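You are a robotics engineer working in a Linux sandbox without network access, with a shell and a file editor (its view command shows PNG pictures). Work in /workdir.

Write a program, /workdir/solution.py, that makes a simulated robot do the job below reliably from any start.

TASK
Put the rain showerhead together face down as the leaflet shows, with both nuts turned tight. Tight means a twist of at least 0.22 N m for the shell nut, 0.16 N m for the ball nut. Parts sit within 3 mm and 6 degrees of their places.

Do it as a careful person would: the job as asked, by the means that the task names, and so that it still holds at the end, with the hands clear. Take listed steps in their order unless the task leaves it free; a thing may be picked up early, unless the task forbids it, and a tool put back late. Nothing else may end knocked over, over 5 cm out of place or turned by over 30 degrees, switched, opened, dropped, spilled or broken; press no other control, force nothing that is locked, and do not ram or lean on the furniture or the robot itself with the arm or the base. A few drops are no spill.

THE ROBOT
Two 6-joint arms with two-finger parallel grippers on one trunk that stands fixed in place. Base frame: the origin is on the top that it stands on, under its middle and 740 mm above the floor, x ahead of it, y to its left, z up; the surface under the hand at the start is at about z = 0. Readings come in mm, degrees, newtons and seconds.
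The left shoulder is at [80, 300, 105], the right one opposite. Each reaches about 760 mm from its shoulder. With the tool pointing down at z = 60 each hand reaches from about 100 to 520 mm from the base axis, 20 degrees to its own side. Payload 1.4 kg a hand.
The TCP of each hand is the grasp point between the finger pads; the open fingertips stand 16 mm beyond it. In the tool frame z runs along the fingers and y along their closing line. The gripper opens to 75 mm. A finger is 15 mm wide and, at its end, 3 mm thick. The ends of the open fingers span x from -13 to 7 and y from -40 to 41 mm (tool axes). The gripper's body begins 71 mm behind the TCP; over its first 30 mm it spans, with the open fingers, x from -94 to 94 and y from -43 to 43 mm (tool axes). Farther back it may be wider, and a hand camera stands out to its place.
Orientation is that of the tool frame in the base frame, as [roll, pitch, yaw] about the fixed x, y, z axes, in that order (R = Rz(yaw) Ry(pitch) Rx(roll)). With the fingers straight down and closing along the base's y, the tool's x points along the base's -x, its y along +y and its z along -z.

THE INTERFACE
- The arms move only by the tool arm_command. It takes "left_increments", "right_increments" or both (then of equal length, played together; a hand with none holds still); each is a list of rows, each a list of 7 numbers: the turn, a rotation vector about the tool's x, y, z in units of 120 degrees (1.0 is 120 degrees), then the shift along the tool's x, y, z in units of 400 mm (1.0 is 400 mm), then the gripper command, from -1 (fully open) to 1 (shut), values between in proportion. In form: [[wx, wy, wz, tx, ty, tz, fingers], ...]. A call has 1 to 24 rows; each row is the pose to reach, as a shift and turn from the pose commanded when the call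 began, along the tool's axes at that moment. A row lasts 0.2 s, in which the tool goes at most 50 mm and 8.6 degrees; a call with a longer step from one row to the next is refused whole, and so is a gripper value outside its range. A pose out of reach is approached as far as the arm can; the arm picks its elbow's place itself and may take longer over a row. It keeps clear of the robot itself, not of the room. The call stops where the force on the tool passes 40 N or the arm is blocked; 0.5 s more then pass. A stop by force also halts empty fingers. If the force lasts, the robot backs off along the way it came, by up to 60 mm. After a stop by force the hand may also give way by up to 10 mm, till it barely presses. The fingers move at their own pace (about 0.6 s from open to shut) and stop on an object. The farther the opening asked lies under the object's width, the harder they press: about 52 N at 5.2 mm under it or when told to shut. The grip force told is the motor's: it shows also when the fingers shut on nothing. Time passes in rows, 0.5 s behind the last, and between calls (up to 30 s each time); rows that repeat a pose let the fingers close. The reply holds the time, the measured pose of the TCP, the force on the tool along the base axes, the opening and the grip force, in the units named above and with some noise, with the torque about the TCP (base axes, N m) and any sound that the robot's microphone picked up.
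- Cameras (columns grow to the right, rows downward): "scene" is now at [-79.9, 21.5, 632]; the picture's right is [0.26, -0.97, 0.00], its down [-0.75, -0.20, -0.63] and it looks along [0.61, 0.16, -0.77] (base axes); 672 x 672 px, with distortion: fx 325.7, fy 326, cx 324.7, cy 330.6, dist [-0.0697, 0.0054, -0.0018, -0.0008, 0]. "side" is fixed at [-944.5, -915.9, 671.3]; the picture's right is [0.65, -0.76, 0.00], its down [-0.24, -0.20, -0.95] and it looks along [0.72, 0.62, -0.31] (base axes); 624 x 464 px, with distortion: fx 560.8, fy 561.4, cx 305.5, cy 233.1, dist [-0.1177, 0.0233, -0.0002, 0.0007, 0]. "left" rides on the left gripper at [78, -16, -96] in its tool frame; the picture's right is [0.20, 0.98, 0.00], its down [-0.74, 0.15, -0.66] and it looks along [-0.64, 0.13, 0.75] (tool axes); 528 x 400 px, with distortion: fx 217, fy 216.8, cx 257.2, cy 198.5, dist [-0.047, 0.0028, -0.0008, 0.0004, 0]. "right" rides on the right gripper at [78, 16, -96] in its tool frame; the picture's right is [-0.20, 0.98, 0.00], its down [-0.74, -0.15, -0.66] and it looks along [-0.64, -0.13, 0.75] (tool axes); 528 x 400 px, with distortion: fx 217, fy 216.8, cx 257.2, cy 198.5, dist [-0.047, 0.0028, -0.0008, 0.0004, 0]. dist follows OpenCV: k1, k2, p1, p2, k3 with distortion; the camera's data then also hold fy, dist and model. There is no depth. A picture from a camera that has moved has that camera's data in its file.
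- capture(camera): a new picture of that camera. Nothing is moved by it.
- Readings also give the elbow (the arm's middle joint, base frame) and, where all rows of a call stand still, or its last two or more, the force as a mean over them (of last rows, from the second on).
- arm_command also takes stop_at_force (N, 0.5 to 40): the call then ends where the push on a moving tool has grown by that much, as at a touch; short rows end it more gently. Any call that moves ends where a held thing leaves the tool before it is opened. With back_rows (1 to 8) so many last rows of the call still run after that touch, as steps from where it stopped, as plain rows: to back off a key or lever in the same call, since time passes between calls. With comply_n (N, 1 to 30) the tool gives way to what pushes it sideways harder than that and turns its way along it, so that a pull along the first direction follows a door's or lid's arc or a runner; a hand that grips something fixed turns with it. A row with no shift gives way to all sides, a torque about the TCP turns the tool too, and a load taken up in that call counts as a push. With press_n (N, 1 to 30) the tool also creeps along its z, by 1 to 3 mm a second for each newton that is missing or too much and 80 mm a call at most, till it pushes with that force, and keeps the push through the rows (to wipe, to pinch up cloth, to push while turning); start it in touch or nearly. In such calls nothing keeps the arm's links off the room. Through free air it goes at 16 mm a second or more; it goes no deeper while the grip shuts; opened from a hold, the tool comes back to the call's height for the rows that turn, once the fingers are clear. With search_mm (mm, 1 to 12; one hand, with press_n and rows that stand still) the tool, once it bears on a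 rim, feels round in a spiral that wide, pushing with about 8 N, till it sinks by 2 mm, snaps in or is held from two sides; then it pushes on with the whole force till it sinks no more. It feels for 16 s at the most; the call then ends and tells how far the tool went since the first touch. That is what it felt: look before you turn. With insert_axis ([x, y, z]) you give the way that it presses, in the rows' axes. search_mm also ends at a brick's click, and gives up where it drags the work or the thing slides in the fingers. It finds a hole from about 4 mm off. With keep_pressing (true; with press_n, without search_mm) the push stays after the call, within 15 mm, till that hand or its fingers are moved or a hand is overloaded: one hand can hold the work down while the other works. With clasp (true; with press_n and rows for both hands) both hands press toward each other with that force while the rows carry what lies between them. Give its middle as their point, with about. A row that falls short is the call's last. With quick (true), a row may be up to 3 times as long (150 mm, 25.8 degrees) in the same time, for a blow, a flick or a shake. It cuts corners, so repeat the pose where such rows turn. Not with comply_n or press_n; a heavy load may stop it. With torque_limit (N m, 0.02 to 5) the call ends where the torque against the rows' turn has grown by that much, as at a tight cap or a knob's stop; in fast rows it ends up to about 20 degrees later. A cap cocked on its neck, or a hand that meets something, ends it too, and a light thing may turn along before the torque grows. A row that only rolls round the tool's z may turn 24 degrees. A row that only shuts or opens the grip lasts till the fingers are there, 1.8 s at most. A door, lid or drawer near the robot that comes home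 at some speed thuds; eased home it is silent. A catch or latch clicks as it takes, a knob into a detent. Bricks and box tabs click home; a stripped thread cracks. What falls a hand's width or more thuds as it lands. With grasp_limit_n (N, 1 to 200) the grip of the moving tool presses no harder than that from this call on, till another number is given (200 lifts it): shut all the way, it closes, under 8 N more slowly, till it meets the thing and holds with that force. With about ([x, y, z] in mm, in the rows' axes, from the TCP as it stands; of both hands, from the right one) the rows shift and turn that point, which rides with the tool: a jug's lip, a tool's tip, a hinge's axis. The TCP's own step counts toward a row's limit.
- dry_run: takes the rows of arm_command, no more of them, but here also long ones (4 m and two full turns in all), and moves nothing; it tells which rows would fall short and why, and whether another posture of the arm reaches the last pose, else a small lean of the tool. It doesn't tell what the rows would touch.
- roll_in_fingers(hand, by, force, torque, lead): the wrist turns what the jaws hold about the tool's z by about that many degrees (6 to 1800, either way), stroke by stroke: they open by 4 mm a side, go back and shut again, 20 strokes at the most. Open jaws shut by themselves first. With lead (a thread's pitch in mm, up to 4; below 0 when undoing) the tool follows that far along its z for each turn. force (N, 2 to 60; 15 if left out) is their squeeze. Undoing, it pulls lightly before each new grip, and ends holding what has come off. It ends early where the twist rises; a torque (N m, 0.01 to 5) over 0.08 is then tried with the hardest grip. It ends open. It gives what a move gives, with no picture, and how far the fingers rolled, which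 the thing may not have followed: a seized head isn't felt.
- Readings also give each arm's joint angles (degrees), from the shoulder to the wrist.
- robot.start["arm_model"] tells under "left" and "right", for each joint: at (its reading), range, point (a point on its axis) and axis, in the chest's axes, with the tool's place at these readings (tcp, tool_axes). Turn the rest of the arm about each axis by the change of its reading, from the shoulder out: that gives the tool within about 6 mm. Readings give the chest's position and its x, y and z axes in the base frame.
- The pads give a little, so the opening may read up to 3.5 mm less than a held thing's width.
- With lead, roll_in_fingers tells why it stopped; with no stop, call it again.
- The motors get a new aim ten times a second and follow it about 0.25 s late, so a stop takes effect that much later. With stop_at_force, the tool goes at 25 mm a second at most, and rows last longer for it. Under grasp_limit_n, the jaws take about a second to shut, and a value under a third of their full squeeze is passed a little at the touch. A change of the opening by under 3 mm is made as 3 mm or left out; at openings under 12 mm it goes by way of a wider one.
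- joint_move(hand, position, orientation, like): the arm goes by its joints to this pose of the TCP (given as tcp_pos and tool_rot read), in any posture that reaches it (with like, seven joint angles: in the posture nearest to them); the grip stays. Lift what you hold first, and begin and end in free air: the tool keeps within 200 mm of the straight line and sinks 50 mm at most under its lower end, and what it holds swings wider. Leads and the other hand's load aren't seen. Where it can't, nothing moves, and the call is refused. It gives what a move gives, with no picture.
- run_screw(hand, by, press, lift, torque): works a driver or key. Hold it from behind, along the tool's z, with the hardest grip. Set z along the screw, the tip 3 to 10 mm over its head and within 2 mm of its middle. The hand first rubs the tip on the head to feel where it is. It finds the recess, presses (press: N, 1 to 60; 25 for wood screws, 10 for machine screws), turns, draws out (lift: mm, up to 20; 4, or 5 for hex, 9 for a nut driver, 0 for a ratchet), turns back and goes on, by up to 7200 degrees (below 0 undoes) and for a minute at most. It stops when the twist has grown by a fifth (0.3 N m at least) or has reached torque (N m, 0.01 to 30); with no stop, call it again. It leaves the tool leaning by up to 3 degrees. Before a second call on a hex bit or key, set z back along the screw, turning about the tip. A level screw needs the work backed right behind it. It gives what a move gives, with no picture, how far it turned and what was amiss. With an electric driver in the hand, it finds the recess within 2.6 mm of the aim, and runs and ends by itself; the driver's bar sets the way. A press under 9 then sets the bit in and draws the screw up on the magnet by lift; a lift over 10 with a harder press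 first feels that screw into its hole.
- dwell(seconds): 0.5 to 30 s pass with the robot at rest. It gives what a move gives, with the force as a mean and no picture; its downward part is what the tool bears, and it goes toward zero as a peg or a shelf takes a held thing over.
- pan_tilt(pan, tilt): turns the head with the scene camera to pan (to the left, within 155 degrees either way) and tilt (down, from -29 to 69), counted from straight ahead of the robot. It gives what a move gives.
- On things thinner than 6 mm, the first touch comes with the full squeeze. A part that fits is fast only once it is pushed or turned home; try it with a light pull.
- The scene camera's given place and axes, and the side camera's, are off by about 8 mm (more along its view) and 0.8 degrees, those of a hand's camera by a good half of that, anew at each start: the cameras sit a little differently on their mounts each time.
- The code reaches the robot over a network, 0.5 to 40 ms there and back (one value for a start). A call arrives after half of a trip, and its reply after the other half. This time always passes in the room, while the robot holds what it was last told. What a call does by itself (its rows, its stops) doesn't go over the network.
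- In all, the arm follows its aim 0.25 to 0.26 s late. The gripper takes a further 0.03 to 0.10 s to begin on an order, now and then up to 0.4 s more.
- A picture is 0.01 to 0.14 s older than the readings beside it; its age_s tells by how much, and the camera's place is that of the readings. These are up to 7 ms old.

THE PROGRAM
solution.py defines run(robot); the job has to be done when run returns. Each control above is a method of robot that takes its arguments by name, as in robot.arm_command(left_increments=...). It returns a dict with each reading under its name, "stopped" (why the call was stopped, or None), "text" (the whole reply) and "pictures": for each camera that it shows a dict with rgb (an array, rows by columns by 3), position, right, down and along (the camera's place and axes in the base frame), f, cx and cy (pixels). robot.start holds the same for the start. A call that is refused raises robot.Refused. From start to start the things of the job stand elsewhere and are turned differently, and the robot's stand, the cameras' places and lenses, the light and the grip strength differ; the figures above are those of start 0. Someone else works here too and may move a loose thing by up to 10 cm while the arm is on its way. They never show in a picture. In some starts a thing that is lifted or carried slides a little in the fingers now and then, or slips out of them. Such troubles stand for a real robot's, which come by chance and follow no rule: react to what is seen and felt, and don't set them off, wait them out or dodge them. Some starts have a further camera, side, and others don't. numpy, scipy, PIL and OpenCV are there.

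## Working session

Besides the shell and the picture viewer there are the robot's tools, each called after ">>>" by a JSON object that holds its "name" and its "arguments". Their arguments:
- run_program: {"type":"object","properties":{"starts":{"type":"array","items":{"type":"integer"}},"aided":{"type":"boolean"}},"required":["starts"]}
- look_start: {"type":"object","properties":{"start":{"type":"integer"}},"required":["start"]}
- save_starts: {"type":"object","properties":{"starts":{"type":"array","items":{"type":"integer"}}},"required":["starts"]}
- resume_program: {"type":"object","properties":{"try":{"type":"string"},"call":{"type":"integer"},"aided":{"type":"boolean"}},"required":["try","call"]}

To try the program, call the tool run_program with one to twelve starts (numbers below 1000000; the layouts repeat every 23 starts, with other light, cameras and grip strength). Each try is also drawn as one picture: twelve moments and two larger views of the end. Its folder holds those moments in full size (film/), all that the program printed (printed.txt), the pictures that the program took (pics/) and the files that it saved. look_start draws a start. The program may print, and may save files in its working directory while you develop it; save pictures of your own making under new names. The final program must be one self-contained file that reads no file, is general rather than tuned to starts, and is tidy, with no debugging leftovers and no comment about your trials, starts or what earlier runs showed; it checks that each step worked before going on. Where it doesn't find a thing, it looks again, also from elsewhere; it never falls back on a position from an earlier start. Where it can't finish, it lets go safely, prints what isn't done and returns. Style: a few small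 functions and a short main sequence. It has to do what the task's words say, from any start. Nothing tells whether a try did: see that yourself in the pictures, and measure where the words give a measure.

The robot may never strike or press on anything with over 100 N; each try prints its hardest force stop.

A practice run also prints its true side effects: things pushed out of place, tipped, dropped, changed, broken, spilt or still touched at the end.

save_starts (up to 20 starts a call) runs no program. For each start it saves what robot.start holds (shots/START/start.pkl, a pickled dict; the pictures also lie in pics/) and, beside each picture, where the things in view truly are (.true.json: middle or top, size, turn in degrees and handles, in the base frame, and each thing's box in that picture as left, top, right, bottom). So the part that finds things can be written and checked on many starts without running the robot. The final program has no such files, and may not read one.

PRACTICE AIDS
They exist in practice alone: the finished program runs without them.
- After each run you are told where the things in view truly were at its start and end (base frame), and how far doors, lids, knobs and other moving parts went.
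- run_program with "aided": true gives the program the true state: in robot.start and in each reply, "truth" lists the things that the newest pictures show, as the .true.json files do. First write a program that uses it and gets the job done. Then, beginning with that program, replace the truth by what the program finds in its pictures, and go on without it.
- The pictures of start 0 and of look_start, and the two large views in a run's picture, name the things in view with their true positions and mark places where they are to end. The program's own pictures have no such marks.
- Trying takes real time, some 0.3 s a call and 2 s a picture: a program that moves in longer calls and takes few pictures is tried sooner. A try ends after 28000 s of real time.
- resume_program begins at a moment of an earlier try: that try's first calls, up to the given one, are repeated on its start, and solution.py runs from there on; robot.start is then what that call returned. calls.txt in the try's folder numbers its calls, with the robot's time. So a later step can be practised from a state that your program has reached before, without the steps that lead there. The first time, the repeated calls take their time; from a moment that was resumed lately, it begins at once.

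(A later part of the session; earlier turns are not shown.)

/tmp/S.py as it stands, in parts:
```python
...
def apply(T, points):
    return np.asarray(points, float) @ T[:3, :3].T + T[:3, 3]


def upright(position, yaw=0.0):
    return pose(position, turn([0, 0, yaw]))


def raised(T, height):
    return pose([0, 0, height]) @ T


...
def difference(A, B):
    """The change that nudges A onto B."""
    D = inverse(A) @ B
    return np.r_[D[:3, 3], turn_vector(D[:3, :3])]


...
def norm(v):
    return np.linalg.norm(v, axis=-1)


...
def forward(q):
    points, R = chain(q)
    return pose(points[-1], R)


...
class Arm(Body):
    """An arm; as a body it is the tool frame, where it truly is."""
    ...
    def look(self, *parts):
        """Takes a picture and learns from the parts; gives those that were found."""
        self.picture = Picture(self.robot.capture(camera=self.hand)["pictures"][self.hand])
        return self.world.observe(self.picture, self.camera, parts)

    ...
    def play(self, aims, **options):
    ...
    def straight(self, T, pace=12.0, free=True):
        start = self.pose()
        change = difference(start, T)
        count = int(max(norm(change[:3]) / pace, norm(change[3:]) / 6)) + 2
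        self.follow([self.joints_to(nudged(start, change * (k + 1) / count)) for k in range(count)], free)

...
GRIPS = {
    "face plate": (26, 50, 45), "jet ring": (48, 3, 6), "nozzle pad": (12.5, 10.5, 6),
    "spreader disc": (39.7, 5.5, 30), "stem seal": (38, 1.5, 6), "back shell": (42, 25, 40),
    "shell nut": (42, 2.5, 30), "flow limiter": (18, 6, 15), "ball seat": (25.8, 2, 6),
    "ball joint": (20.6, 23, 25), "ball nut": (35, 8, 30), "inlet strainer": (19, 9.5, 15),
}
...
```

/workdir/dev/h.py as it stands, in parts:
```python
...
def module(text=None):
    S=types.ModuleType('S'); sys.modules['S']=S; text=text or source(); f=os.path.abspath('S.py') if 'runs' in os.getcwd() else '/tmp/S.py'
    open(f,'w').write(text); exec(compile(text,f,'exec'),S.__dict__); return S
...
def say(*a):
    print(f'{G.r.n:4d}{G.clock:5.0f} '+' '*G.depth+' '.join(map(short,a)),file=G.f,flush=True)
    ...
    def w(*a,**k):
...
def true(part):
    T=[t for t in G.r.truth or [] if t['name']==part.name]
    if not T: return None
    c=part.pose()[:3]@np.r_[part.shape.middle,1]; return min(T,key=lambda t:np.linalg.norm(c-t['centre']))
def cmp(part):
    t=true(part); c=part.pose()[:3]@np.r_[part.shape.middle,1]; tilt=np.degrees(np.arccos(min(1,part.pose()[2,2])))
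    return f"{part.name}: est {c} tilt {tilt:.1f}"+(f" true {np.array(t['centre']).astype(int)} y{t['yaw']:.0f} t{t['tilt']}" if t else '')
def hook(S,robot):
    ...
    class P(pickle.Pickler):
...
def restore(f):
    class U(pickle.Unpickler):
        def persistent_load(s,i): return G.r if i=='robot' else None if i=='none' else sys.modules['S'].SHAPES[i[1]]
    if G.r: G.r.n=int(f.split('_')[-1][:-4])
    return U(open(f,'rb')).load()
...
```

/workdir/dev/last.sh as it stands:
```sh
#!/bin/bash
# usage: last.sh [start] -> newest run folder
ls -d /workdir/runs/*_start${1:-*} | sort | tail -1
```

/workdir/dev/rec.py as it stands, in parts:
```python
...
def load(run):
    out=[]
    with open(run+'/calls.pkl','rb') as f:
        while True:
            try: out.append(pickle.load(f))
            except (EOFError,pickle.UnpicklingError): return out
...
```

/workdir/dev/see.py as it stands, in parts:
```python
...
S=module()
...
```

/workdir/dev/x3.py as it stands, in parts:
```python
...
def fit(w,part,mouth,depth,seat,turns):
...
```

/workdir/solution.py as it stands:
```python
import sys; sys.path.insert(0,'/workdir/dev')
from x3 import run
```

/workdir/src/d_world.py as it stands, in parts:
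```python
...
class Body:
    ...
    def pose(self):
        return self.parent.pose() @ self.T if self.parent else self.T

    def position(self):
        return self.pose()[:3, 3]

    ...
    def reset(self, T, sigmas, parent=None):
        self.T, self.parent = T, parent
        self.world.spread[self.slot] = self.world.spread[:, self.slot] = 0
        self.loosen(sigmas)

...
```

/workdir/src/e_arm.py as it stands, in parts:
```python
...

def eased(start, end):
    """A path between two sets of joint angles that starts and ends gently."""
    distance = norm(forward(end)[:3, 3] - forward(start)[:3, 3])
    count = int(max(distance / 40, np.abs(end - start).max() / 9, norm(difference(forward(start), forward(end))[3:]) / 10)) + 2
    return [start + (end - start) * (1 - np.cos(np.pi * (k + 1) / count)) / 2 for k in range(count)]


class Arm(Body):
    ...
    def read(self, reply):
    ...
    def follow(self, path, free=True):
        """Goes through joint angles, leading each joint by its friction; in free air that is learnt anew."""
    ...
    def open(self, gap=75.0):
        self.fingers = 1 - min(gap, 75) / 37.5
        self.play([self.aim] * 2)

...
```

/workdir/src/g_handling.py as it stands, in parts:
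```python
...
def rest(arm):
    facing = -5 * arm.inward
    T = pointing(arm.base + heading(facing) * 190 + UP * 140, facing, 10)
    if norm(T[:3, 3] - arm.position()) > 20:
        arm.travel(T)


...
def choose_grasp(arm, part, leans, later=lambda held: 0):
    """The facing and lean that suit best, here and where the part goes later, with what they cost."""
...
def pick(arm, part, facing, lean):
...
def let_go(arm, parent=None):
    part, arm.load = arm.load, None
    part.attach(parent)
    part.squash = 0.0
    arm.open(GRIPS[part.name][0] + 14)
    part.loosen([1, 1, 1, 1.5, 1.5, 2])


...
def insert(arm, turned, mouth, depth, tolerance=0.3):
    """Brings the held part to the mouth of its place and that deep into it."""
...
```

>>> {"name": "resume_program", "arguments": {"try": "015_start13", "call": 163, "aided": true}}

```text
start 13: the program crashed; ended at 365 s after 94 calls; force stops 0; side effects: none; picture: runs/019_start13/film.png
truly, at the start (base frame, mm): face plate middle [418.0, 245.0, 38.0], turned -14.0 degrees; nozzle pad middle [269.0, 127.0, 10.0], turned 145.0 degrees; nozzle pad middle [332.0, -129.0, 10.0], turned 88.0 degrees; nozzle pad middle [211.0, -151.0, 10.0], turned -127.0 degrees; nozzle pad middle [562.0, 162.0, 10.0], turned 153.0 degrees; nozzle pad middle [393.0, -59.0, 10.0], turned -95.0 degrees; nozzle pad middle [522.0, -162.0, 10.0], turned 8.0 degrees; jet ring middle [492.0, -71.0, 4.0], turned 59.0 degrees; spreader disc middle [204.0, 500.0, 7.0], turned 125.0 degrees; stem seal middle [201.0, 232.0, 4.0], turned 120.0 degrees; back shell middle [553.0, 727.0, 17.0], turned 141.0 degrees; flow limiter middle [373.0, -234.0, 6.0], turned -136.0 degrees; ball seat middle [120.0, 149.0, 5.0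], turned -25.0 degrees; ball joint middle [408.0, 361.0, 20.0], turned 119.0 degrees; inlet strainer middle [548.0, 304.0, 8.0], turned -42.0 degrees; shell nut middle [227.0, 347.0, 5.0], turned 40.0 degrees
truly, at the end (base frame, mm): face plate middle [228.0, -1.0, 38.0], turned -67.0 degrees; nozzle pad middle [208.0, 45.0, 13.0], turned 114.0 degrees; nozzle pad middle [178.0, 4.0, 13.0], turned 174.0 degrees; nozzle pad middle [198.0, -40.0, 13.0], turned -126.0 degrees; nozzle pad middle [257.0, 39.0, 13.0], turned 53.0 degrees; nozzle pad middle [247.0, -47.0, 13.0], turned -67.0 degrees; nozzle pad middle [277.0, -8.0, 13.0], turned -6.0 degrees; jet ring middle [228.0, -1.0, 7.0], turned 87.0 degrees; spreader disc middle [348.0, 330.0, 27.0], turned 74.0 degrees; stem seal middle [201.0, 232.0, 4.0], turned 120.0 degrees; back shell middle [553.0, 727.0, 17.0], turned 141.0 degrees; flow limiter middle [373.0, -234.0, 6.0], turned -136.0 degrees; ball seat middle [120.0, 149.0, 5.0], turned -25.0 degrees; inlet strainer middle [548.0, 304.0, 8.0], turned -42.0 degrees; shell nut middle [227.0, 347.0, 5.0], turned 40.0 degrees; ball nut middle [548.0, 569.0, 16.0], turned 2.0 degrees
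Traceback (most recent call last):
  File "/workdir/dev/x3.py", line 29, in run
    for p in P('spreader disc'): fit(w,p,(0,0,75),8,(0,0,11),range(0,360,60))
                                 ~~~^^^^^^^^^^^^^^^^^^^^^^^^^^^^^^^^^^^^^^^^^
  File "/workdir/dev/x3.py", line 10, in fit
    arm.travel(at(mouth+UP*20)); S.watch(other_arm(arm),plate.position()+mouth*UP,190 if part.name=='nozzle pad' else 150)
    ~~~~~~~~~~^^^^^^^^^^^^^^^^^
  File "/workdir/dev/h.py", line 30, in w
    try: r=fn(*a,**k)
           ~~^^^^^^^^
  File "/workdir/runs/019_start13/S.py", line 780, in travel
    self.follow([q for a, b in legs for q in eased(a, b)])
    ~~~~~~~~~~~^^^^^^^^^^^^^^^^^^^^^^^^^^^^^^^^^^^^^^^^^^^
  File "/workdir/dev/h.py", line 57, in fo
    q0,a0=s.q,s.aim; res=follow(s,path,free,**k)
                         ~~~~~~^^^^^^^^^^^^^^^^^
  File "/workdir/runs/019_start13/S.py", line 746, in follow
    self.play(aims + aims[-1:], quick=True)
    ~~~~~~~~~^^^^^^^^^^^^^^^^^^^^^^^^^^^^^^
  File "/workdir/runs/019_start13/S.py", line 734, in play
    raise Trouble(f"the {self.hand} arm stopped: {reply['stopped']}")
S.Trouble: the left arm stopped: stopped in row 14 (left hand): the held thing left the tool; the commanded pose is now the measured one
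```

```bash
cd /workdir && cat $(dev/last.sh)/trace.txt | grep -v -e travel -e CHECK -e '>pick' | cut -c1-190
```

```text
 164  231 choose_grasp L nozzle_pad (15,0,25,35,45) . = (16.49,-0.39,25) [0]
 166  234  look L instra:0.91/2
 166  234  look L nopad:0.92/0
 167  236  poise L [558.6 161.6  27.4] [ 2.1  0.  16. ] 6 3 = None [1] [ 4.8 -1.4 -0.2]
 168  236  look L nopad:0.91/0
 169  238  poise L [558.7 161.3  27.6] [ 2.1  0.  16. ] 6 1 = None [1] [ 4.6 -0.2  0. ]
 170  239  dip L [558.7 161.3  26.9] [ 2.1  0.  16. ] = 1.52 [1] [ 1.7 -0.6 -0.2] [-2.3  0.6  2.5] 
 171  242  shut L 6 = None [1] 12.00 4.60
 173  243  look L nopad:0.87/3
 173  243 nozzle pad: est [565.1 161.   31.4] tilt 2.1 true [564 161  31] y153 t0 held [ 5.8  0.6 25.1]
 176  251 look L faplat:0.77/3 nopad:0.82/1
 176  251 >insert L 120 [48.  0.  9.] 4
 177  253  poise L [257.6  42.1  34.5] [ 5.8  0.6 25.2] 4 3 = None [1] [ 1.9 -1.5 -0. ]
 178  253  look L faplat:0.75/2 nopad:0.68/1 nopad:0.67/2 nopad:0.82/7 nopad:0.91/3 jering:0.79/21
 179  253  look R faplat:0.55/2 nopad:0.74/5 nopad:0.71/7 jering:0.71/7
 181  256  poise L [257.6  42.8  34.8] [ 5.7  0.7 25.7] 4 0.30 = None [2] [5.  0.2 0.1]
 182  257  dip L [257.6  42.8  34.8] [ 5.7  0.7 25.7] 6 = -4.93 [1] [-5.4  0.3 -0.9] [-5.4  4.7  0.8] nozzle pad: est [255.6  38.1  13.8] tilt 1.0 true [255  39  14] y54 t2
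 182  257 face plate: est [228.3  -0.9  38. ] tilt 0.0 true [228  -1  38] y-67 t0
 183  259 dip L [257.6  42.9  28.8] [ 5.7  0.7 25.7] 6 = -0.17 [1] [-0.2 -1.1 -1. ] [-3.4  5.8  4.6] nozzle pad: est [255.6  37.8  12.6] tilt 1.6 true [255  39  13] y54 t1
 184  259 look R faplat:0.61/2 nopad:0.55/0
 185  260 nozzle pad: est [255.8  37.7  12.6] tilt 1.5 true [257  39  13] y53 t0
 187  262 look L faplat:0.79/1 nopad:0.78/3
 188  262 look R faplat:0.59/1 nopad:0.63/1
 188  262 DONE nozzle pad: est [256.3  36.5  12.2] tilt 0.6 true [257  39  13] y53 t0 [-23.2  40.6   2.4] face plate: est [228.3  -0.9  38. ] tilt 0.0 true [228  -1  38] y-67 t0
 190  267 choose_grasp R nozzle_pad (15,0,25,35,45) . = (14.40,36.01,35) [0]
 192  270  look R nopad:0.80/3
 192  270  look R nopad:0.83/0
 193  272  poise R [387.8 -62.3  26.8] [ 2.9  0.  16. ] 6 3 = None [1] [ 4.1 -1.2 -0. ]
 194  272  look R nopad:0.80/0
 194  272  poise R [387.8 -63.   26.9] [ 2.9  0.  16. ] 6 1 = None [0] [ 3.7 -0.5  0.5]
 195  273  dip R [387.8 -63.   26.2] [ 2.9  0.  16. ] = 0.96 [1] [ 1.3 -0.6  0.6] [-1.7 -1.2  1.9] 
 196  276  shut R 6 = None [1] 12.20 4.60
 198  278  look R nopad:0.82/4
 198  278 nozzle pad: est [394.5 -56.6  47.6] tilt 1.3 true [394 -58  47] y-95 t0 held [ 7.9  0.1 25.9]
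 201  284 look R faplat:0.72/1 nopad:0.76/2
 201  284 >insert R 0 [48.  0.  9.] 4
 202  286  poise R [243.8 -52.5  35. ] [ 7.7  0.1 26.2] 4 3 = None [1] [ 4.3 -0.8 -0.8]
 203  286  look R faplat:0.68/2 nopad:0.81/3 nopad:0.76/1 nopad:0.77/5 nopad:0.79/1 jering:0.73/3
 204  286  look L faplat:0.51/4 nopad:0.94/1 nopad:0.99/1 nopad:0.76/1 nopad:0.77/4 nopad:0.80/1 jering:0.56/7
 207  291  poise R [243.4 -53.1  35.3] [ 7.4  0.  26.8] 4 0.30 = None [3] [ 3.5 -0.1 -0.1]
 208  292  dip R [243.4 -53.1  35.3] [ 7.4  0.  26.8] 6 = -4.69 [1] [-5.3  0.9 -0.1] [-2.  -1.   1.6] nozzle pad: est [247.  -45.6  14. ] tilt 1.0 true [246 -47  15] y-68 t2
 208  292 face plate: est [228.3  -0.9  38. ] tilt 0.1 true [228  -1  38] y-67 t0
 209  294 dip R [243.4 -53.1  29.3] [ 7.4  0.  26.8] 6 = -1.31 [1] [-1.1 -0.7 -0.1] [-4.8 -3.5  4.5] nozzle pad: est [246.9 -45.6  11.4] tilt 1.4 true [246 -47  13] y-68 t0
 210  294 look L faplat:0.56/3
 211  295 nozzle pad: est [246.9 -45.7  11.4] tilt 1.4 true [247 -47  12] y-67 t0
 213  297 look R faplat:0.65/1 nopad:0.71/3
 214  297 look L faplat:0.54/5 nopad:0.85/1
 214  297 DONE nozzle pad: est [247.5 -45.6  13. ] tilt 0.4 true [247 -47  13] y-67 t0 [48.5 -0.2  3.3] face plate: est [228.3  -1.   38. ] tilt 0.1 true [228  -1  38] y-67 t0
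 216  303 choose_grasp R nozzle_pad (15,0,25,35,45) . = (7.18,16.66,15) [0]
 218  306  look R nopad:0.89/1
 220  310  poise R [ 517.9 -162.5   27.3] [ 1.2  0.  16. ] 6 3 = None [2] [ 3.1 -0.4 -0.9]
 221  310  look R nopad:0.86/0
 221  310  poise R [ 517.8 -162.5   27.6] [ 1.2  0.  16. ] 6 1 = None [0] [ 2.6 -0.4 -1. ]
 222  311  dip R [ 517.8 -162.5   26.9] [ 1.2  0.  16. ] = 2.35 [1] [ 2.5 -0.8 -1. ] [-1.3 -0.5  2.1] 
 223  313  dip R [ 517.8 -162.5   26.9] [ 1.2  0.  16. ] = 2.34 [1] [ 2.5 -0.7 -1.2] [-0.1  0.1  3.1] 
 224  314  dip R [ 517.8 -162.5   26.9] [ 1.2  0.  16. ] = -1.93 [1] [-1.9 -0.9 -1.2] [-9.  -2.3 -1.3] 
 225  317  shut R 6 = None [1] 10.90 21.90
 227  318  look R nopad:0.71/16
 227  318 nozzle pad: est [ 519.3 -161.8   34.8] tilt 3.1 true [ 522 -164   34] y8 t0 held [ 4.   0.4 25.3]
 230  325 look R faplat:0.60/5 nopad:0.42/6/c0.6
 230  325 >insert R 60 [48.  0.  9.] 4
 231  327  poise R [272.4  -6.6  34.3] [ 3.8  0.3 25.2] 4 3 = None [1] [ 4.9 -0.1  0.5]
 232  327  look R faplat:0.59/6 #nopad:0.28/1 nopad:0.69/2 nopad:0.74/2 nopad:0.78/5 nopad:0.78/6 jering:0.58/10
 233  327  look L faplat:0.55/5 nopad:0.69/6 nopad:0.93/1 nopad:0.70/0 nopad:0.77/2 nopad:0.69/1 jering:0.71/6
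 238  336  poise R [270.7  -6.5  35.7] [ 2.7  0.1 27.1] 4 0.30 = None [5] [ 2.9 -0.1  0.2]
 239  338  dip R [270.7  -6.5  35.7] [ 2.7  0.1 27.1] 6 = -5.30 [1] [-5.5  0.6  0.1] [-2.1 -3.1  1. ] nozzle pad: est [275.5  -7.1  13.5] tilt 1.0 true [276  -9  15] y-6 t2
 239  338 face plate: est [228.3  -1.   38. ] tilt 0.1 true [228  -1  38] y-67 t0
 240  339 dip R [270.7  -6.5  29.7] [ 2.7  0.1 27.1] 6 = -0.72 [1] [-0.7 -1.1 -0.1] [-4.9 -6.   2.5] nozzle pad: est [275.5  -7.5  12.1] tilt 1.2 true [276  -9  14] y-6 t2
 241  339 look L faplat:0.56/3
 242  340 nozzle pad: est [275.5  -7.5  12.1] tilt 1.2 true [277  -8  13] y-6 t1
 244  342 look R faplat:0.66/1
 245  342 look L faplat:0.52/3 nopad:0.83/2
 245  342 DONE nozzle pad: est [276.6  -7.2  12.8] tilt 0.7 true [277  -8  13] y-6 t0 [24.8 42.   3. ] face plate: est [228.3  -1.   38. ] tilt 0.1 true [228  -1  38] y-67 t0
 247  346 choose_grasp L spreader_disc (15,0,25,35,45) . = (3.11,69.34,15) [0]
 250  354  look L
 250  354  look L spdisc:0.88/2
 251  355  poise L [204.5 496.4  22.1] [ 1.2  0.  16. ] 6 3 = None [1] [5.6 0.9 0.5]
 252  355  look L spdisc:0.92/1
 252  355  poise L [203.8 496.3  21.8] [ 1.2  0.  16. ] 6 1 = None [0] [5.7 0.9 0.1]
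 253  357  dip L [203.8 496.3  21.1] [ 1.2  0.  16. ] = 0.29 [1] [0.2 1.  0. ] [-2.6 -2.  -0.3] 
 254  359  shut L 30 = None [1] 38.60 26.20
 256  360  look L spdisc:0.89/0
 256  360 spreader disc: est [206.6 500.7  37.8] tilt 0.5 true [205 501  38] y125 t0 held [ 3.7 -0.1 21.4]
 257  365  TEXT stopped in row 14 (left hand): the held thing left the tool; the commanded pose is now the measured one
```

View /workdir/runs/019_start13/film.png

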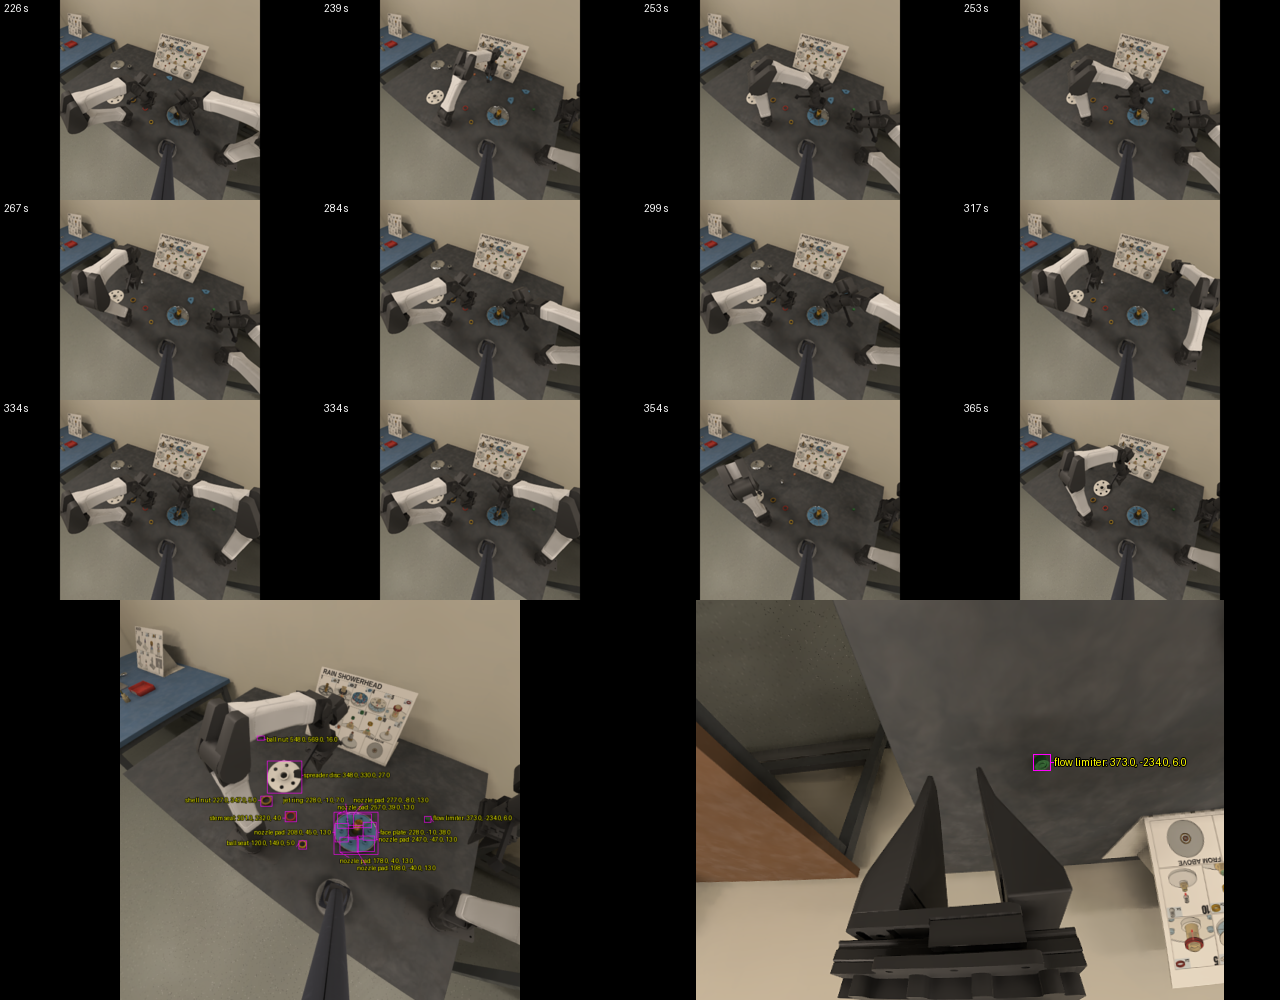

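```bash
cd /workdir && python - <<'E'
import sys; sys.path.insert(0,'/workdir/dev')
from see import *
L=load('/workdir/runs/019_start13'); e=[e for e in L if e['name']=='arm_command']
T0=S.pose(e[-2]['data']['reply']['left_tcp_pos'],S.Rotation.from_euler('xyz',e[-2]['data']['reply']['left_tool_rot'],degrees=True).as_matrix())
for i,r in enumerate(e[-1]['data']['args']['left_increments']): print(i+1,S.apply(T0,np.array(r[3:6])*400),np.array(r[:3])*120)
r=e[-1]['data']['reply']; print(r['text']); print([t for t in r['truth'] if 'disc' in t['name'] or 'joint' in t['name']])
E
```

```text
1 [190.  508.7  56.1] [0.2 0.1 0.3]
2 [191.3 510.1  72. ] [ 0.4 -0.2  0.5]
3 [189.6 510.6  98. ] [ 0.3 -0.2  0.2]
4 [188.8 509.5 111. ] [ 0.3 -0.2  0.2]
5 [197.1 505.9 106. ] [0.9 1.  2.4]
6 [213.3 498.9 107.1] [2.3 0.7 6.4]
7 [238.6 485.  108.9] [ 4.7  0.3 12.8]
8 [270.5 461.5 111.1] [ 7.9 -0.3 21.4]
9 [304.9 425.9 113.6] [11.7 -1.  31.9]
10 [336.2 377.2 116.1] [16.  -1.8 43.7]
11 [358.7 317.  118.6] [20.5 -2.7 56.3]
12 [367.7 249.2 120.7] [25.2 -3.7 69.3]
13 [361.5 180.2 122.3] [29.7 -4.7 81.9]
14 [341.4 116.2 123.5] [33.9 -5.6 93.7]
15 [312.1  62.4 124.2] [ 37.7  -6.5 104.2]
16 [280.1  21.5 124.5] [ 40.7  -7.2 112.9]
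17 [251.8  -6.2 124.6] [ 43.1  -7.8 119.3]
18 [232.5 -21.9 124.6] [ 44.5  -8.1 123.3]
19 [225.8 -26.9 124.6] [ 45.   -8.3 124.7]
20 [225.8 -26.9 124.6] [ 45.   -8.3 124.7]
clock: 364.6
left_tcp_pos: [359.7, 178.6, 126.0]
left_tool_rot: [175.9, 19.4, 154.9]
left_wrist_force: [-0.7, 0.4, -0.1]
left_moment: [-0.03, -0.01, 0.0]
left_finger_gap: 0.0
left_gripper_force: 41.6
left_joint angles: [24.1, 2.7, 0.0, 101.5, 56.4, 93.8, -0.9]
left_elbow: [90.2, 287.0, 369.2]
right_tcp_pos: [247.5, -316.1, 140.7]
right_tool_rot: [179.3, 6.7, 176.5]
right_wrist_force: [-0.1, -0.1, 0.2]
right_moment: [-0.04, 0.04, 0.0]
right_finger_gap: 26.9
right_gripper_force: 0.1
right_joint angles: [-5.2, -14.7, 0.0, 113.0, 75.0, 89.1, -1.7]
right_elbow: [13.0, -296.1, 359.9]
left joints allow a turn about the tool's z of: [120.0, -120.0]
chest position: [0.0, -0.1, 104.8]
chest axes: [[1.0, 0.0, 0.0], [0.0, 1.0, 0.0], [0.0, 0.0, 1.0]]
head pan, tilt: [22.3, 55.2]
stopped in row 14 (left hand): the held thing left the tool; the commanded pose is now the measured one
[{'name': 'spreader disc', 'centre': [348.0, 330.0, 27.0], 'size': [138.0, 138.0, 14.0], 'yaw': 74.0, 'tilt': 18, 'foot_top_z': [-9.0, 64.0]}]
```

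```bash
cd /workdir && python - <<'E'
s=open('src/e_arm.py').read()
s=s.replace("def eased(start, end):","def eased(start, end, pace=1.0):").replace("norm(difference(forward(start), forward(end))[3:]) / 10)) + 2","norm(difference(forward(start), forward(end))[3:]) / 10) / pace) + 2")
s=s.replace("        self.follow([q for a, b in legs for q in eased(a, b)])","        self.follow([q for a, b in legs for q in eased(a, b, 0.5 if self.load else 1)])")
open('src/e_arm.py','w').write(s)
E
ls runs/019_start13/ck*; echo /workdir/runs/019_start13/ck_246.pkl > dev/ck.txt
```

```text
runs/019_start13/ck_189.pkl
runs/019_start13/ck_215.pkl
runs/019_start13/ck_246.pkl
```

>>> {"name": "resume_program", "arguments": {"try": "019_start13", "call": 246, "aided": true}}

```text
start 13: the program crashed; ended at 416 s after 45 calls; force stops 0; side effects: rain seal is still touched; picture: runs/020_start13/film.png
truly, at the start (base frame, mm): face plate middle [418.0, 245.0, 38.0], turned -14.0 degrees; nozzle pad middle [269.0, 127.0, 10.0], turned 145.0 degrees; nozzle pad middle [332.0, -129.0, 10.0], turned 88.0 degrees; nozzle pad middle [211.0, -151.0, 10.0], turned -127.0 degrees; nozzle pad middle [562.0, 162.0, 10.0], turned 153.0 degrees; nozzle pad middle [393.0, -59.0, 10.0], turned -95.0 degrees; nozzle pad middle [522.0, -162.0, 10.0], turned 8.0 degrees; jet ring middle [492.0, -71.0, 4.0], turned 59.0 degrees; spreader disc middle [204.0, 500.0, 7.0], turned 125.0 degrees; stem seal middle [201.0, 232.0, 4.0], turned 120.0 degrees; back shell middle [553.0, 727.0, 17.0], turned 141.0 degrees; flow limiter middle [373.0, -234.0, 6.0], turned -136.0 degrees; ball seat middle [120.0, 149.0, 5.0], turned -25.0 degrees; ball joint middle [408.0, 361.0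, 20.0], turned 119.0 degrees; inlet strainer middle [548.0, 304.0, 8.0], turned -42.0 degrees; shell nut middle [227.0, 347.0, 5.0], turned 40.0 degrees
truly, at the end (base frame, mm): face plate middle [228.0, -1.0, 38.0], turned -67.0 degrees; nozzle pad middle [207.0, 45.0, 13.0], turned 114.0 degrees; nozzle pad middle [178.0, 4.0, 13.0], turned 174.0 degrees; nozzle pad middle [197.0, -40.0, 13.0], turned -126.0 degrees; nozzle pad middle [256.0, 39.0, 13.0], turned 53.0 degrees; nozzle pad middle [247.0, -47.0, 13.0], turned -67.0 degrees; nozzle pad middle [276.0, -7.0, 13.0], turned -7.0 degrees; jet ring middle [228.0, -1.0, 7.0], turned 87.0 degrees; spreader disc middle [227.0, -1.0, 19.0], turned -7.0 degrees; stem seal middle [200.0, 231.0, 4.0], turned 120.0 degrees; back shell middle [553.0, 727.0, 17.0], turned 141.0 degrees; flow limiter middle [373.0, -234.0, 6.0], turned -136.0 degrees; ball seat middle [120.0, 149.0, 5.0], turned -25.0 degrees; inlet strainer middle [548.0, 304.0, 8.0], turned -42.0 degrees; shell nut middle [227.0, 347.0, 5.0], turned 40.0 degrees; ball nut middle [548.0, 569.0, 16.0], turned 2.0 degrees
Traceback (most recent call last):
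  File "/workdir/dev/x3.py", line 30, in run
    for p in P('stem seal'): fit(w,p,(0,0,76),8,(0,0,25),R)
                             ~~~^^^^^^^^^^^^^^^^^^^^^^^^^^^
  File "/workdir/dev/x3.py", line 7, in fit
    S.pick(arm,part,facing,lean); say(cmp(part),'held',part.T[:3,3])
    ~~~~~~^^^^^^^^^^^^^^^^^^^^^^
  File "/workdir/dev/h.py", line 30, in w
    try: r=fn(*a,**k)
           ~~^^^^^^^^
  File "/workdir/runs/020_start13/S.py", line 931, in pick
    raise Trouble(f"the fingers did not close on the {part.name}")
S.Trouble: the fingers did not close on the stem seal
```

```bash
cd /workdir && cat $(dev/last.sh)/trace.txt | grep -v -e travel -e CHECK -e '>pick' | cut -c1-190
```

```text
 247  347 choose_grasp L spreader_disc (15,0,25,35,45) . = (3.11,69.34,15) [0]
 250  354  look L
 250  354  look L spdisc:0.87/2
 251  356  poise L [204.5 496.5  22.1] [ 1.2  0.  16. ] 6 3 = None [1] [ 5.5  0.2 -0.1]
 252  356  look L spdisc:0.90/1
 252  356  poise L [203.8 496.1  21.8] [ 1.2  0.  16. ] 6 1 = None [0] [ 5.6  0.4 -0.3]
 253  358  dip L [203.8 496.1  21.1] [ 1.2  0.  16. ] = 0.13 [1] [ 0.   1.2 -0.4] [-2.1 -1.4  0.2] 
 254  360  shut L 30 = None [1] 38.60 26.10
 256  361  look L spdisc:0.89/0
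 256  361 spreader disc: est [207.2 500.8  37.6] tilt 0.3 true [206 501  38] y125 t0 held [ 3.6 -0.1 21.5]
 260  372 look L faplat:0.66/3 spdisc:0.89/0
 260  372 >insert L 60 [ 0.  0. 75.] 8
 261  374  poise L [227.4   0.7  96.7] [ 3.6 -0.1 21.5] 4 3 = None [1] [ 2.  -0.3 -0.3]
 262  374  look L faplat:0.61/6 spdisc:0.88/0 nopad:0.78/3 nopad:0.62/13
 263  374  look R faplat:0.65/3 spdisc:0.92/9 nopad:0.86/1 nopad:0.82/1 nopad:0.84/1 nopad:0.61/1 nopad:0.79/1 nopad:0.78/6 jering:0.50/14
 271  388  poise L [227.6   0.3  96.3] [ 4.  -0.2 20.9] 4 0.30 = None [8] [ 5.1 -0.8 -0.1]
 272  389  dip L [227.6   0.3  96.3] [ 4.  -0.2 20.9] 10 = -10.01 [1] [-10.1   0.2  -0.2] [-1.8  3.3 -0.6] spreader disc: est [227.7  -0.6  72.1] tilt 2.0 true [228  -1  72] y-7 t2
 272  389 face plate: est [228.2  -1.1  38.1] tilt 0.1 true [228  -1  38] y-67 t0
 273  391 spreader disc: est [227.7  -0.5  24.8] tilt 0.3 true [228  -1  25] y-7 t0
 274  391 look R faplat:0.80/1 spdisc:0.92/2/c0.7
 275  393 dip L [227.6   0.4  32.3] [ 3.9 -0.2 21. ] 6 = 0.12 [1] [ 0.2 -1.  -0.1] [-2.3  4.5  0.7] spreader disc: est [227.7  -0.4  18.3] tilt 1.0 true [227  -1  19] y-7 t0
 276  393 look R faplat:0.79/2 spdisc:0.79/1/c0.7
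 277  394 spreader disc: est [227.8  -0.4  18.3] tilt 1.0 true [227  -1  19] y-7 t0
 279  396 look L faplat:0.66/2 spdisc:0.80/3
 280  396 look R faplat:0.77/3 spdisc:0.82/3
 280  396 DONE spreader disc: est [227.7  -1.2  18.5] tilt 0.2 true [227  -1  19] y-7 t0 [-0.1 -0.5 11.4] face plate: est [228.2  -1.1  38.1] tilt 0.1 true [228  -1  38] y-67 t0
 282  401 choose_grasp L stem_seal (15,0,25,35,45) . = (6.91,-70.90,15) [0]
 284  404  look L baseat:0.95/1 shnut:0.83/1 faplat:0.72/1
 284  404  look L stseal:0.92/0
 285  406  poise L [199.8 234.8  18.6] [ 1.2  0.  16. ] 6 3 = None [1] [8.  0.4 2.4]
 286  406  look L stseal:0.91/0
 289  411  poise L [199.8 234.7  18.8] [ 1.2  0.  16. ] 6 1 = None [3] [6.5 0.1 0.3]
 290  413  dip L [199.8 234.7  18.1] [ 1.2  0.  16. ] = 0.47 [1] [ 0.6 -0.7 -0.8] [-1.9  1.2 -0.8] 
 291  416  shut L 6 = None [1] 23.40 7.10
 291  416 !pick Trouble('the fingers did not close on the stem seal')
```

```bash
cd /workdir && cat > dev/x4.py <<'E'
from h import *
S=module(); globals().update({k:v for k,v in vars(S).items() if k[0]!='_' and k!='run'})
def run(robot):
    r=hook(S,robot); w=restore('/workdir/runs/020_start13/ck_281.pkl'); arm=w.arms[0]
    rest(w.arms[1])
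    for name in('stem seal','ball seat'):
        part=[p for p in w.parts if p.name==name][0]; width=GRIPS[name][0]
        def shut(s,f): s.open(width-1.5); say(s.gap,s.squeeze)
        S.Arm.shut=shut
        c,f,l=choose_grasp(arm,part,(15,0,25))
        try: S.pick(arm,part,f,l)
        except Trouble as e: pass
        say(cmp(part))
        arm.straight(raised(arm.pose(),-25))
        for d in (4.6,7.7,10.8): arm.open(width-d); say(d,arm.gap,arm.squeeze,cmp(part)); arm.look(part)
        arm.load=part; let_go(arm); arm.straight(raised(arm.pose(),45))
E
echo "import sys; sys.path.insert(0,'/workdir/dev')
from x4 import run" > solution.py
```

```text
(no output)
```

>>> {"name": "resume_program", "arguments": {"try": "020_start13", "call": 281, "aided": true}}

```text
start 13: the program ran to its end; ended at 436 s after 36 calls; force stops 0; side effects: none; picture: runs/021_start13/film.png
truly, at the start (base frame, mm): face plate middle [418.0, 245.0, 38.0], turned -14.0 degrees; nozzle pad middle [269.0, 127.0, 10.0], turned 145.0 degrees; nozzle pad middle [332.0, -129.0, 10.0], turned 88.0 degrees; nozzle pad middle [211.0, -151.0, 10.0], turned -127.0 degrees; nozzle pad middle [562.0, 162.0, 10.0], turned 153.0 degrees; nozzle pad middle [393.0, -59.0, 10.0], turned -95.0 degrees; nozzle pad middle [522.0, -162.0, 10.0], turned 8.0 degrees; jet ring middle [492.0, -71.0, 4.0], turned 59.0 degrees; spreader disc middle [204.0, 500.0, 7.0], turned 125.0 degrees; stem seal middle [201.0, 232.0, 4.0], turned 120.0 degrees; back shell middle [553.0, 727.0, 17.0], turned 141.0 degrees; flow limiter middle [373.0, -234.0, 6.0], turned -136.0 degrees; ball seat middle [120.0, 149.0, 5.0], turned -25.0 degrees; ball joint middle [408.0, 361.0,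 20.0], turned 119.0 degrees; inlet strainer middle [548.0, 304.0, 8.0], turned -42.0 degrees; shell nut middle [227.0, 347.0, 5.0], turned 40.0 degrees
truly, at the end (base frame, mm): face plate middle [228.0, -1.0, 38.0], turned -67.0 degrees; nozzle pad middle [207.0, 45.0, 13.0], turned 114.0 degrees; nozzle pad middle [178.0, 4.0, 13.0], turned 174.0 degrees; nozzle pad middle [197.0, -40.0, 13.0], turned -126.0 degrees; nozzle pad middle [256.0, 39.0, 13.0], turned 53.0 degrees; nozzle pad middle [247.0, -47.0, 13.0], turned -67.0 degrees; nozzle pad middle [276.0, -7.0, 13.0], turned -7.0 degrees; jet ring middle [228.0, -1.0, 7.0], turned 87.0 degrees; spreader disc middle [227.0, -1.0, 19.0], turned -7.0 degrees; stem seal middle [201.0, 231.0, 4.0], turned 120.0 degrees; back shell middle [553.0, 727.0, 17.0], turned 141.0 degrees; flow limiter middle [373.0, -234.0, 6.0], turned -136.0 degrees; ball seat middle [123.0, 147.0, 5.0], turned -35.0 degrees; ball joint middle [408.0, 361.0, 20.0], turned 119.0 degrees; inlet strainer middle [548.0, 304.0, 8.0], turned -42.0 degrees; shell nut middle [227.0, 347.0, 5.0], turned 40.0 degrees
```

```bash
cd /workdir && cat $(dev/last.sh)/trace.txt | grep -v -e travel -e CHECK -e '>pick' | cut -c1-190; python dev/see.py 13 $(grep -E "look L #?(stseal|baseat):[^ ]*$" $(dev/last.sh)/trace.txt | awk '{print $1":sea"}') n=6 size=260
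```

```text
 284  404  look L baseat:0.96/1 shnut:0.83/1 faplat:0.75/1
 284  404  look L stseal:0.93/0
 285  405  poise L [199.8 235.   18.7] [ 1.2  0.  16. ] 6 3 = None [1] [ 7.9  0.4 -0.7]
 286  405  look L stseal:0.93/0
 286  405  poise L [199.9 234.9  18.6] [ 1.2  0.  16. ] 6 1 = None [0] [ 7.9  0.2 -0.7]
 287  407  dip L [199.9 234.9  17.9] [ 1.2  0.  16. ] = 0.61 [1] [ 0.7  0.2 -1.5] [-1.9  0.8  0. ] 
 288  408  36.80 1.20
 290  410  look L stseal:0.95/6
 290  410 stem seal: est [201.3 231.1  35.7] tilt 0.1 true [201 231  35] y120 t0
 292  413 4.60 31.80 0.10 stem seal: est [200.6 231.   10.5] tilt 0.1 true [201 231   4] y120 t0
 293  413 look L #stseal:0.36/2/c0.7
 294  414 7.70 31.80 0.00 stem seal: est [200.6 231.   10.5] tilt 0.1 true [201 231   4] y120 t0
 295  414 look L #stseal:0.39/2/c0.6
 296  415 10.80 26.90 0.00 stem seal: est [200.5 231.1  10.5] tilt 0.1 true [201 231   4] y120 t0
 297  415 look L #stseal:0.38/3/c0.6
 301  420  look L faplat:0.80/3
 301  420  look L baseat:0.94/0
 302  422  poise L [121.9 152.2  19.1] [ 1.2  0.  16. ] 6 3 = None [1] [ 7.6 -0.5 -1. ]
 303  422  look L baseat:0.95/0
 304  424  poise L [122.9 152.2  19.1] [ 1.2  0.  16. ] 6 1 = None [1] [ 7.7 -0.4 -0.8]
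 305  425  dip L [122.9 152.2  18.4] [ 1.2  0.  16. ] = 0.16 [1] [ 0.3 -1.3 -0.9] [ 0.7  1.8 -0.1] 
 306  427  26.10 0.10
 308  428  look L #baseat:0.13/5/c0.0
 308  428 !pick Trouble('the ball seat is not in the hand')
 308  428 ball seat: est [121.3 148.5  36.6] tilt 0.5 true [120 149   5] y-24 t0
 310  431 4.60 24.00 21.00 ball seat: est [122.4 147.   11.3] tilt 0.8 true [121 147   5] y-35 t0
 311  431 look L #baseat:0.98/30
 312  432 7.70 23.80 31.50 ball seat: est [122.4 147.   11.3] tilt 0.8 true [121 147   5] y-35 t0
 313  432 look L #baseat:0.98/29
 314  433 10.80 23.80 31.90 ball seat: est [122.4 147.   11.3] tilt 0.8 true [121 147   5] y-35 t0
 315  433 look L #baseat:0.98/29
```

View /workdir/m1.png

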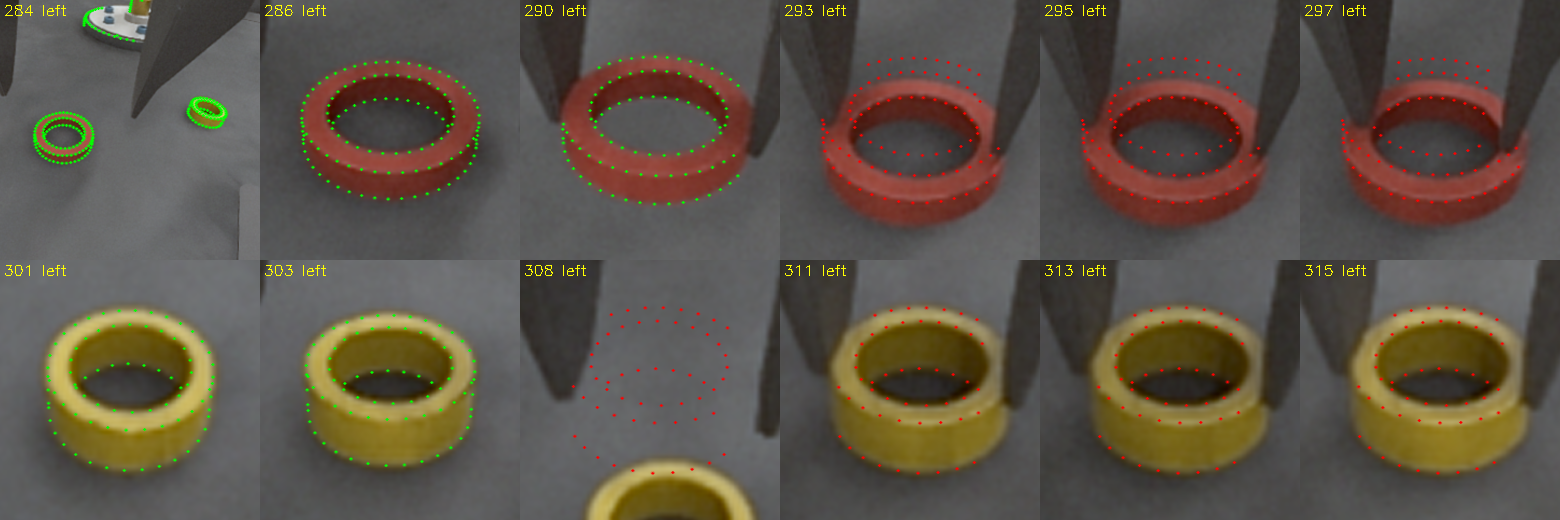

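```bash
cd /workdir && cat > dev/x4.py <<'E'
from x3 import *
def run(robot):
    r=hook(S,robot); w=restore('/workdir/runs/020_start13/ck_281.pkl'); arm=w.arms[0]
    rest(w.arms[1]); P=lambda n:[p for p in w.parts if p.name==n][0]; R=range(0,360,15)
    part=P('stem seal'); S.SOFTNESS['stem seal']=0
    for F in (1,1.5,2,3,5):
        GRIPS['stem seal']=(38,1.,F)
        c,f,l=choose_grasp(arm,part,(15,0,25))
        try: S.pick(arm,part,f,l); say(cmp(part)); arm.straight(raised(arm.pose(),-part.position()[2]+1)); say(arm.gap,arm.squeeze,cmp(part))
        except Trouble as e: arm.look(part)
        arm.load=part; let_go(arm); arm.straight(raised(arm.pose(),45)); part.reset(upright(np.array(true(part)['centre'])*[1,1,0]),[2,2,.1,.1,.1,1])
    GRIPS['stem seal']=(38,1.,2)
    fit(w,part,(0,0,76),8,(0,0,25),R)
    fit(w,P('back shell'),(0,0,56),8,(0,0,13),R)
    fit(w,P('shell nut'),(0,0,76),8,(0,0,55),R)
E
```

```text
(no output)
```

>>> {"name": "resume_program", "arguments": {"try": "020_start13", "call": 281, "aided": true}}

```text
start 13: the program crashed; ended at 471 s after 54 calls; force stops 0; side effects: rain seal is still touched; picture: runs/022_start13/film.png
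truly, at the start (base frame, mm): face plate middle [418.0, 245.0, 38.0], turned -14.0 degrees; nozzle pad middle [269.0, 127.0, 10.0], turned 145.0 degrees; nozzle pad middle [332.0, -129.0, 10.0], turned 88.0 degrees; nozzle pad middle [211.0, -151.0, 10.0], turned -127.0 degrees; nozzle pad middle [562.0, 162.0, 10.0], turned 153.0 degrees; nozzle pad middle [393.0, -59.0, 10.0], turned -95.0 degrees; nozzle pad middle [522.0, -162.0, 10.0], turned 8.0 degrees; jet ring middle [492.0, -71.0, 4.0], turned 59.0 degrees; spreader disc middle [204.0, 500.0, 7.0], turned 125.0 degrees; stem seal middle [201.0, 232.0, 4.0], turned 120.0 degrees; back shell middle [553.0, 727.0, 17.0], turned 141.0 degrees; flow limiter middle [373.0, -234.0, 6.0], turned -136.0 degrees; ball seat middle [120.0, 149.0, 5.0], turned -25.0 degrees; ball joint middle [408.0, 361.0, 20.0], turned 119.0 degrees; inlet strainer middle [548.0, 304.0, 8.0], turned -42.0 degrees; shell nut middle [227.0, 347.0, 5.0], turned 40.0 degrees
truly, at the end (base frame, mm): face plate middle [228.0, -1.0, 38.0], turned -67.0 degrees; nozzle pad middle [207.0, 45.0, 13.0], turned 114.0 degrees; nozzle pad middle [178.0, 4.0, 13.0], turned 174.0 degrees; nozzle pad middle [197.0, -40.0, 13.0], turned -126.0 degrees; nozzle pad middle [256.0, 39.0, 13.0], turned 53.0 degrees; nozzle pad middle [247.0, -47.0, 13.0], turned -67.0 degrees; nozzle pad middle [276.0, -7.0, 13.0], turned -7.0 degrees; spreader disc middle [227.0, -1.0, 19.0], turned -7.0 degrees; stem seal middle [196.0, 232.0, 4.0], turned 120.0 degrees; back shell middle [553.0, 727.0, 17.0], turned 141.0 degrees; flow limiter middle [373.0, -234.0, 6.0], turned -136.0 degrees; ball seat middle [120.0, 149.0, 5.0], turned -25.0 degrees; ball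 joint middle [408.0, 361.0, 20.0], turned 119.0 degrees; inlet strainer middle [548.0, 304.0, 8.0], turned -42.0 degrees; shell nut middle [227.0, 347.0, 5.0], turned 40.0 degrees; ball nut middle [548.0, 569.0, 16.0], turned 2.0 degrees
Traceback (most recent call last):
  File "/workdir/dev/x4.py", line 13, in run
    fit(w,part,(0,0,76),8,(0,0,25),R)
    ~~~^^^^^^^^^^^^^^^^^^^^^^^^^^^^^^
  File "/workdir/dev/x3.py", line 7, in fit
    S.pick(arm,part,facing,lean); say(cmp(part),'held',part.T[:3,3])
    ~~~~~~^^^^^^^^^^^^^^^^^^^^^^
  File "/workdir/dev/h.py", line 30, in w
    try: r=fn(*a,**k)
           ~~^^^^^^^^
  File "/workdir/runs/022_start13/S.py", line 931, in pick
    raise Trouble(f"the fingers did not close on the {part.name}")
S.Trouble: the fingers did not close on the stem seal
```

```bash
cd /workdir && cat $(dev/last.sh)/trace.txt | grep -v -e travel -e CHECK -e '>pick' -e 'poise.*16. ]' -e 'dip.*16. ]' | cut -c1-190; python dev/see.py 13 $(grep -A2 "shut L" $(dev/last.sh)/trace.txt | grep -E "look L #?stseal:[^ ]*$" | awk '{print $1":sea"}') n=6 size=260
```

```text
 284  404  look L baseat:0.96/1 shnut:0.83/1 faplat:0.78/1
 284  404  look L stseal:0.93/0
 286  405  look L stseal:0.93/0
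 288  410  shut L 1 = None [1] 32.00 0.60
 290  411  look L stseal:0.50/17/c0.8
 290  411 stem seal: est [201.5 234.7  35.7] tilt 1.9 true [201 231  32] y120 t1
 291  413 32.00 2.20 stem seal: est [198.  236.6   5.4] tilt 2.3 true [198 233   4] y120 t0
 295  417  look L baseat:0.95/0 shnut:0.84/0 faplat:0.69/1
 295  417  look L stseal:0.92/0
 297  419  look L stseal:0.92/0
 299  424  shut L 1.50 = None [1] 29.40 2.80
 299  424 !pick Trouble('the fingers did not close on the stem seal')
 300  424 look L stseal:0.51/3
 304  429  look L baseat:0.94/2 shnut:0.85/2 faplat:0.43/23
 304  429  look L stseal:0.94/0
 306  430  look L stseal:0.92/0
 308  438  shut L 2 = None [1] 51.00 1.50
 308  438 !pick Trouble('the fingers did not close on the stem seal')
 309  438 look L stseal:0.92/0
 313  442  look L baseat:0.95/0 shnut:0.84/1 faplat:0.66/3
 313  442  look L stseal:0.92/0
 315  444  look L stseal:0.92/0
 317  449  shut L 3 = None [1] 26.20 3.30
 317  449 !pick Trouble('the fingers did not close on the stem seal')
 318  449 look L stseal:0.46/7/c0.8
 322  453  look L baseat:0.94/1 shnut:0.80/1 faplat:0.61/0
 322  453  look L stseal:0.91/0
 324  455  look L stseal:0.93/0
 326  460  shut L 5 = None [1] 22.90 7.00
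 326  460 !pick Trouble('the fingers did not close on the stem seal')
 327  460 look L stseal:0.45/2/c0.7
 329  463 choose_grasp L stem_seal (15,0,25,35,45) . = (6.91,-71.57,15) [0]
 331  465  look L baseat:0.92/0 shnut:0.84/0 faplat:0.74/3
 331  465  look L stseal:0.92/0
 333  467  look L stseal:0.93/0
 335  471  shut L 2 = None [1] 26.90 2.80
 335  471 !pick Trouble('the fingers did not close on the stem seal')
```

View /workdir/m1.png

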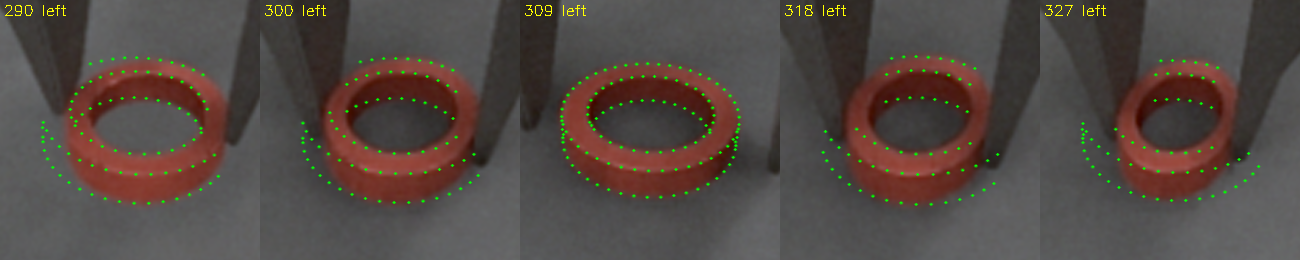

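```bash
cd /workdir && cat > dev/x4.py <<'E'
from x3 import *
def run(robot):
    r=hook(S,robot); w=restore('/workdir/runs/020_start13/ck_281.pkl'); arm=w.arms[0]
    rest(w.arms[1]); P=lambda n:[p for p in w.parts if p.name==n][0]; R=range(0,360,15)
    part=P('stem seal'); S.SOFTNESS['stem seal']=0; old=S.Arm.shut
    def shut(s,f): s.fingers=1-f/37.5; s.play([s.aim]*3,grasp_limit_n=200); say('shut L',f,s.gap,s.squeeze)
    S.Arm.shut=shut
    for F in (36,35,34,33):
        GRIPS['stem seal']=(38,1.,F)
        c,f,l=choose_grasp(arm,part,(15,0,25))
        try: S.pick(arm,part,f,l); say(cmp(part)); arm.straight(raised(arm.pose(),-part.position()[2]+1)); say(arm.gap,arm.squeeze,cmp(part))
        except Trouble as e: arm.look(part)
        arm.load=part; let_go(arm); arm.straight(raised(arm.pose(),45)); part.reset(upright(np.array(true(part)['centre'])*[1,1,0]),[2,2,.1,.1,.1,1])
    GRIPS['stem seal']=(38,1.,34.5)
    fit(w,part,(0,0,76),8,(0,0,25),R); S.Arm.shut=old
    fit(w,P('back shell'),(0,0,56),8,(0,0,13),R)
    fit(w,P('shell nut'),(0,0,76),8,(0,0,55),R)
E
```

```text
(no output)
```

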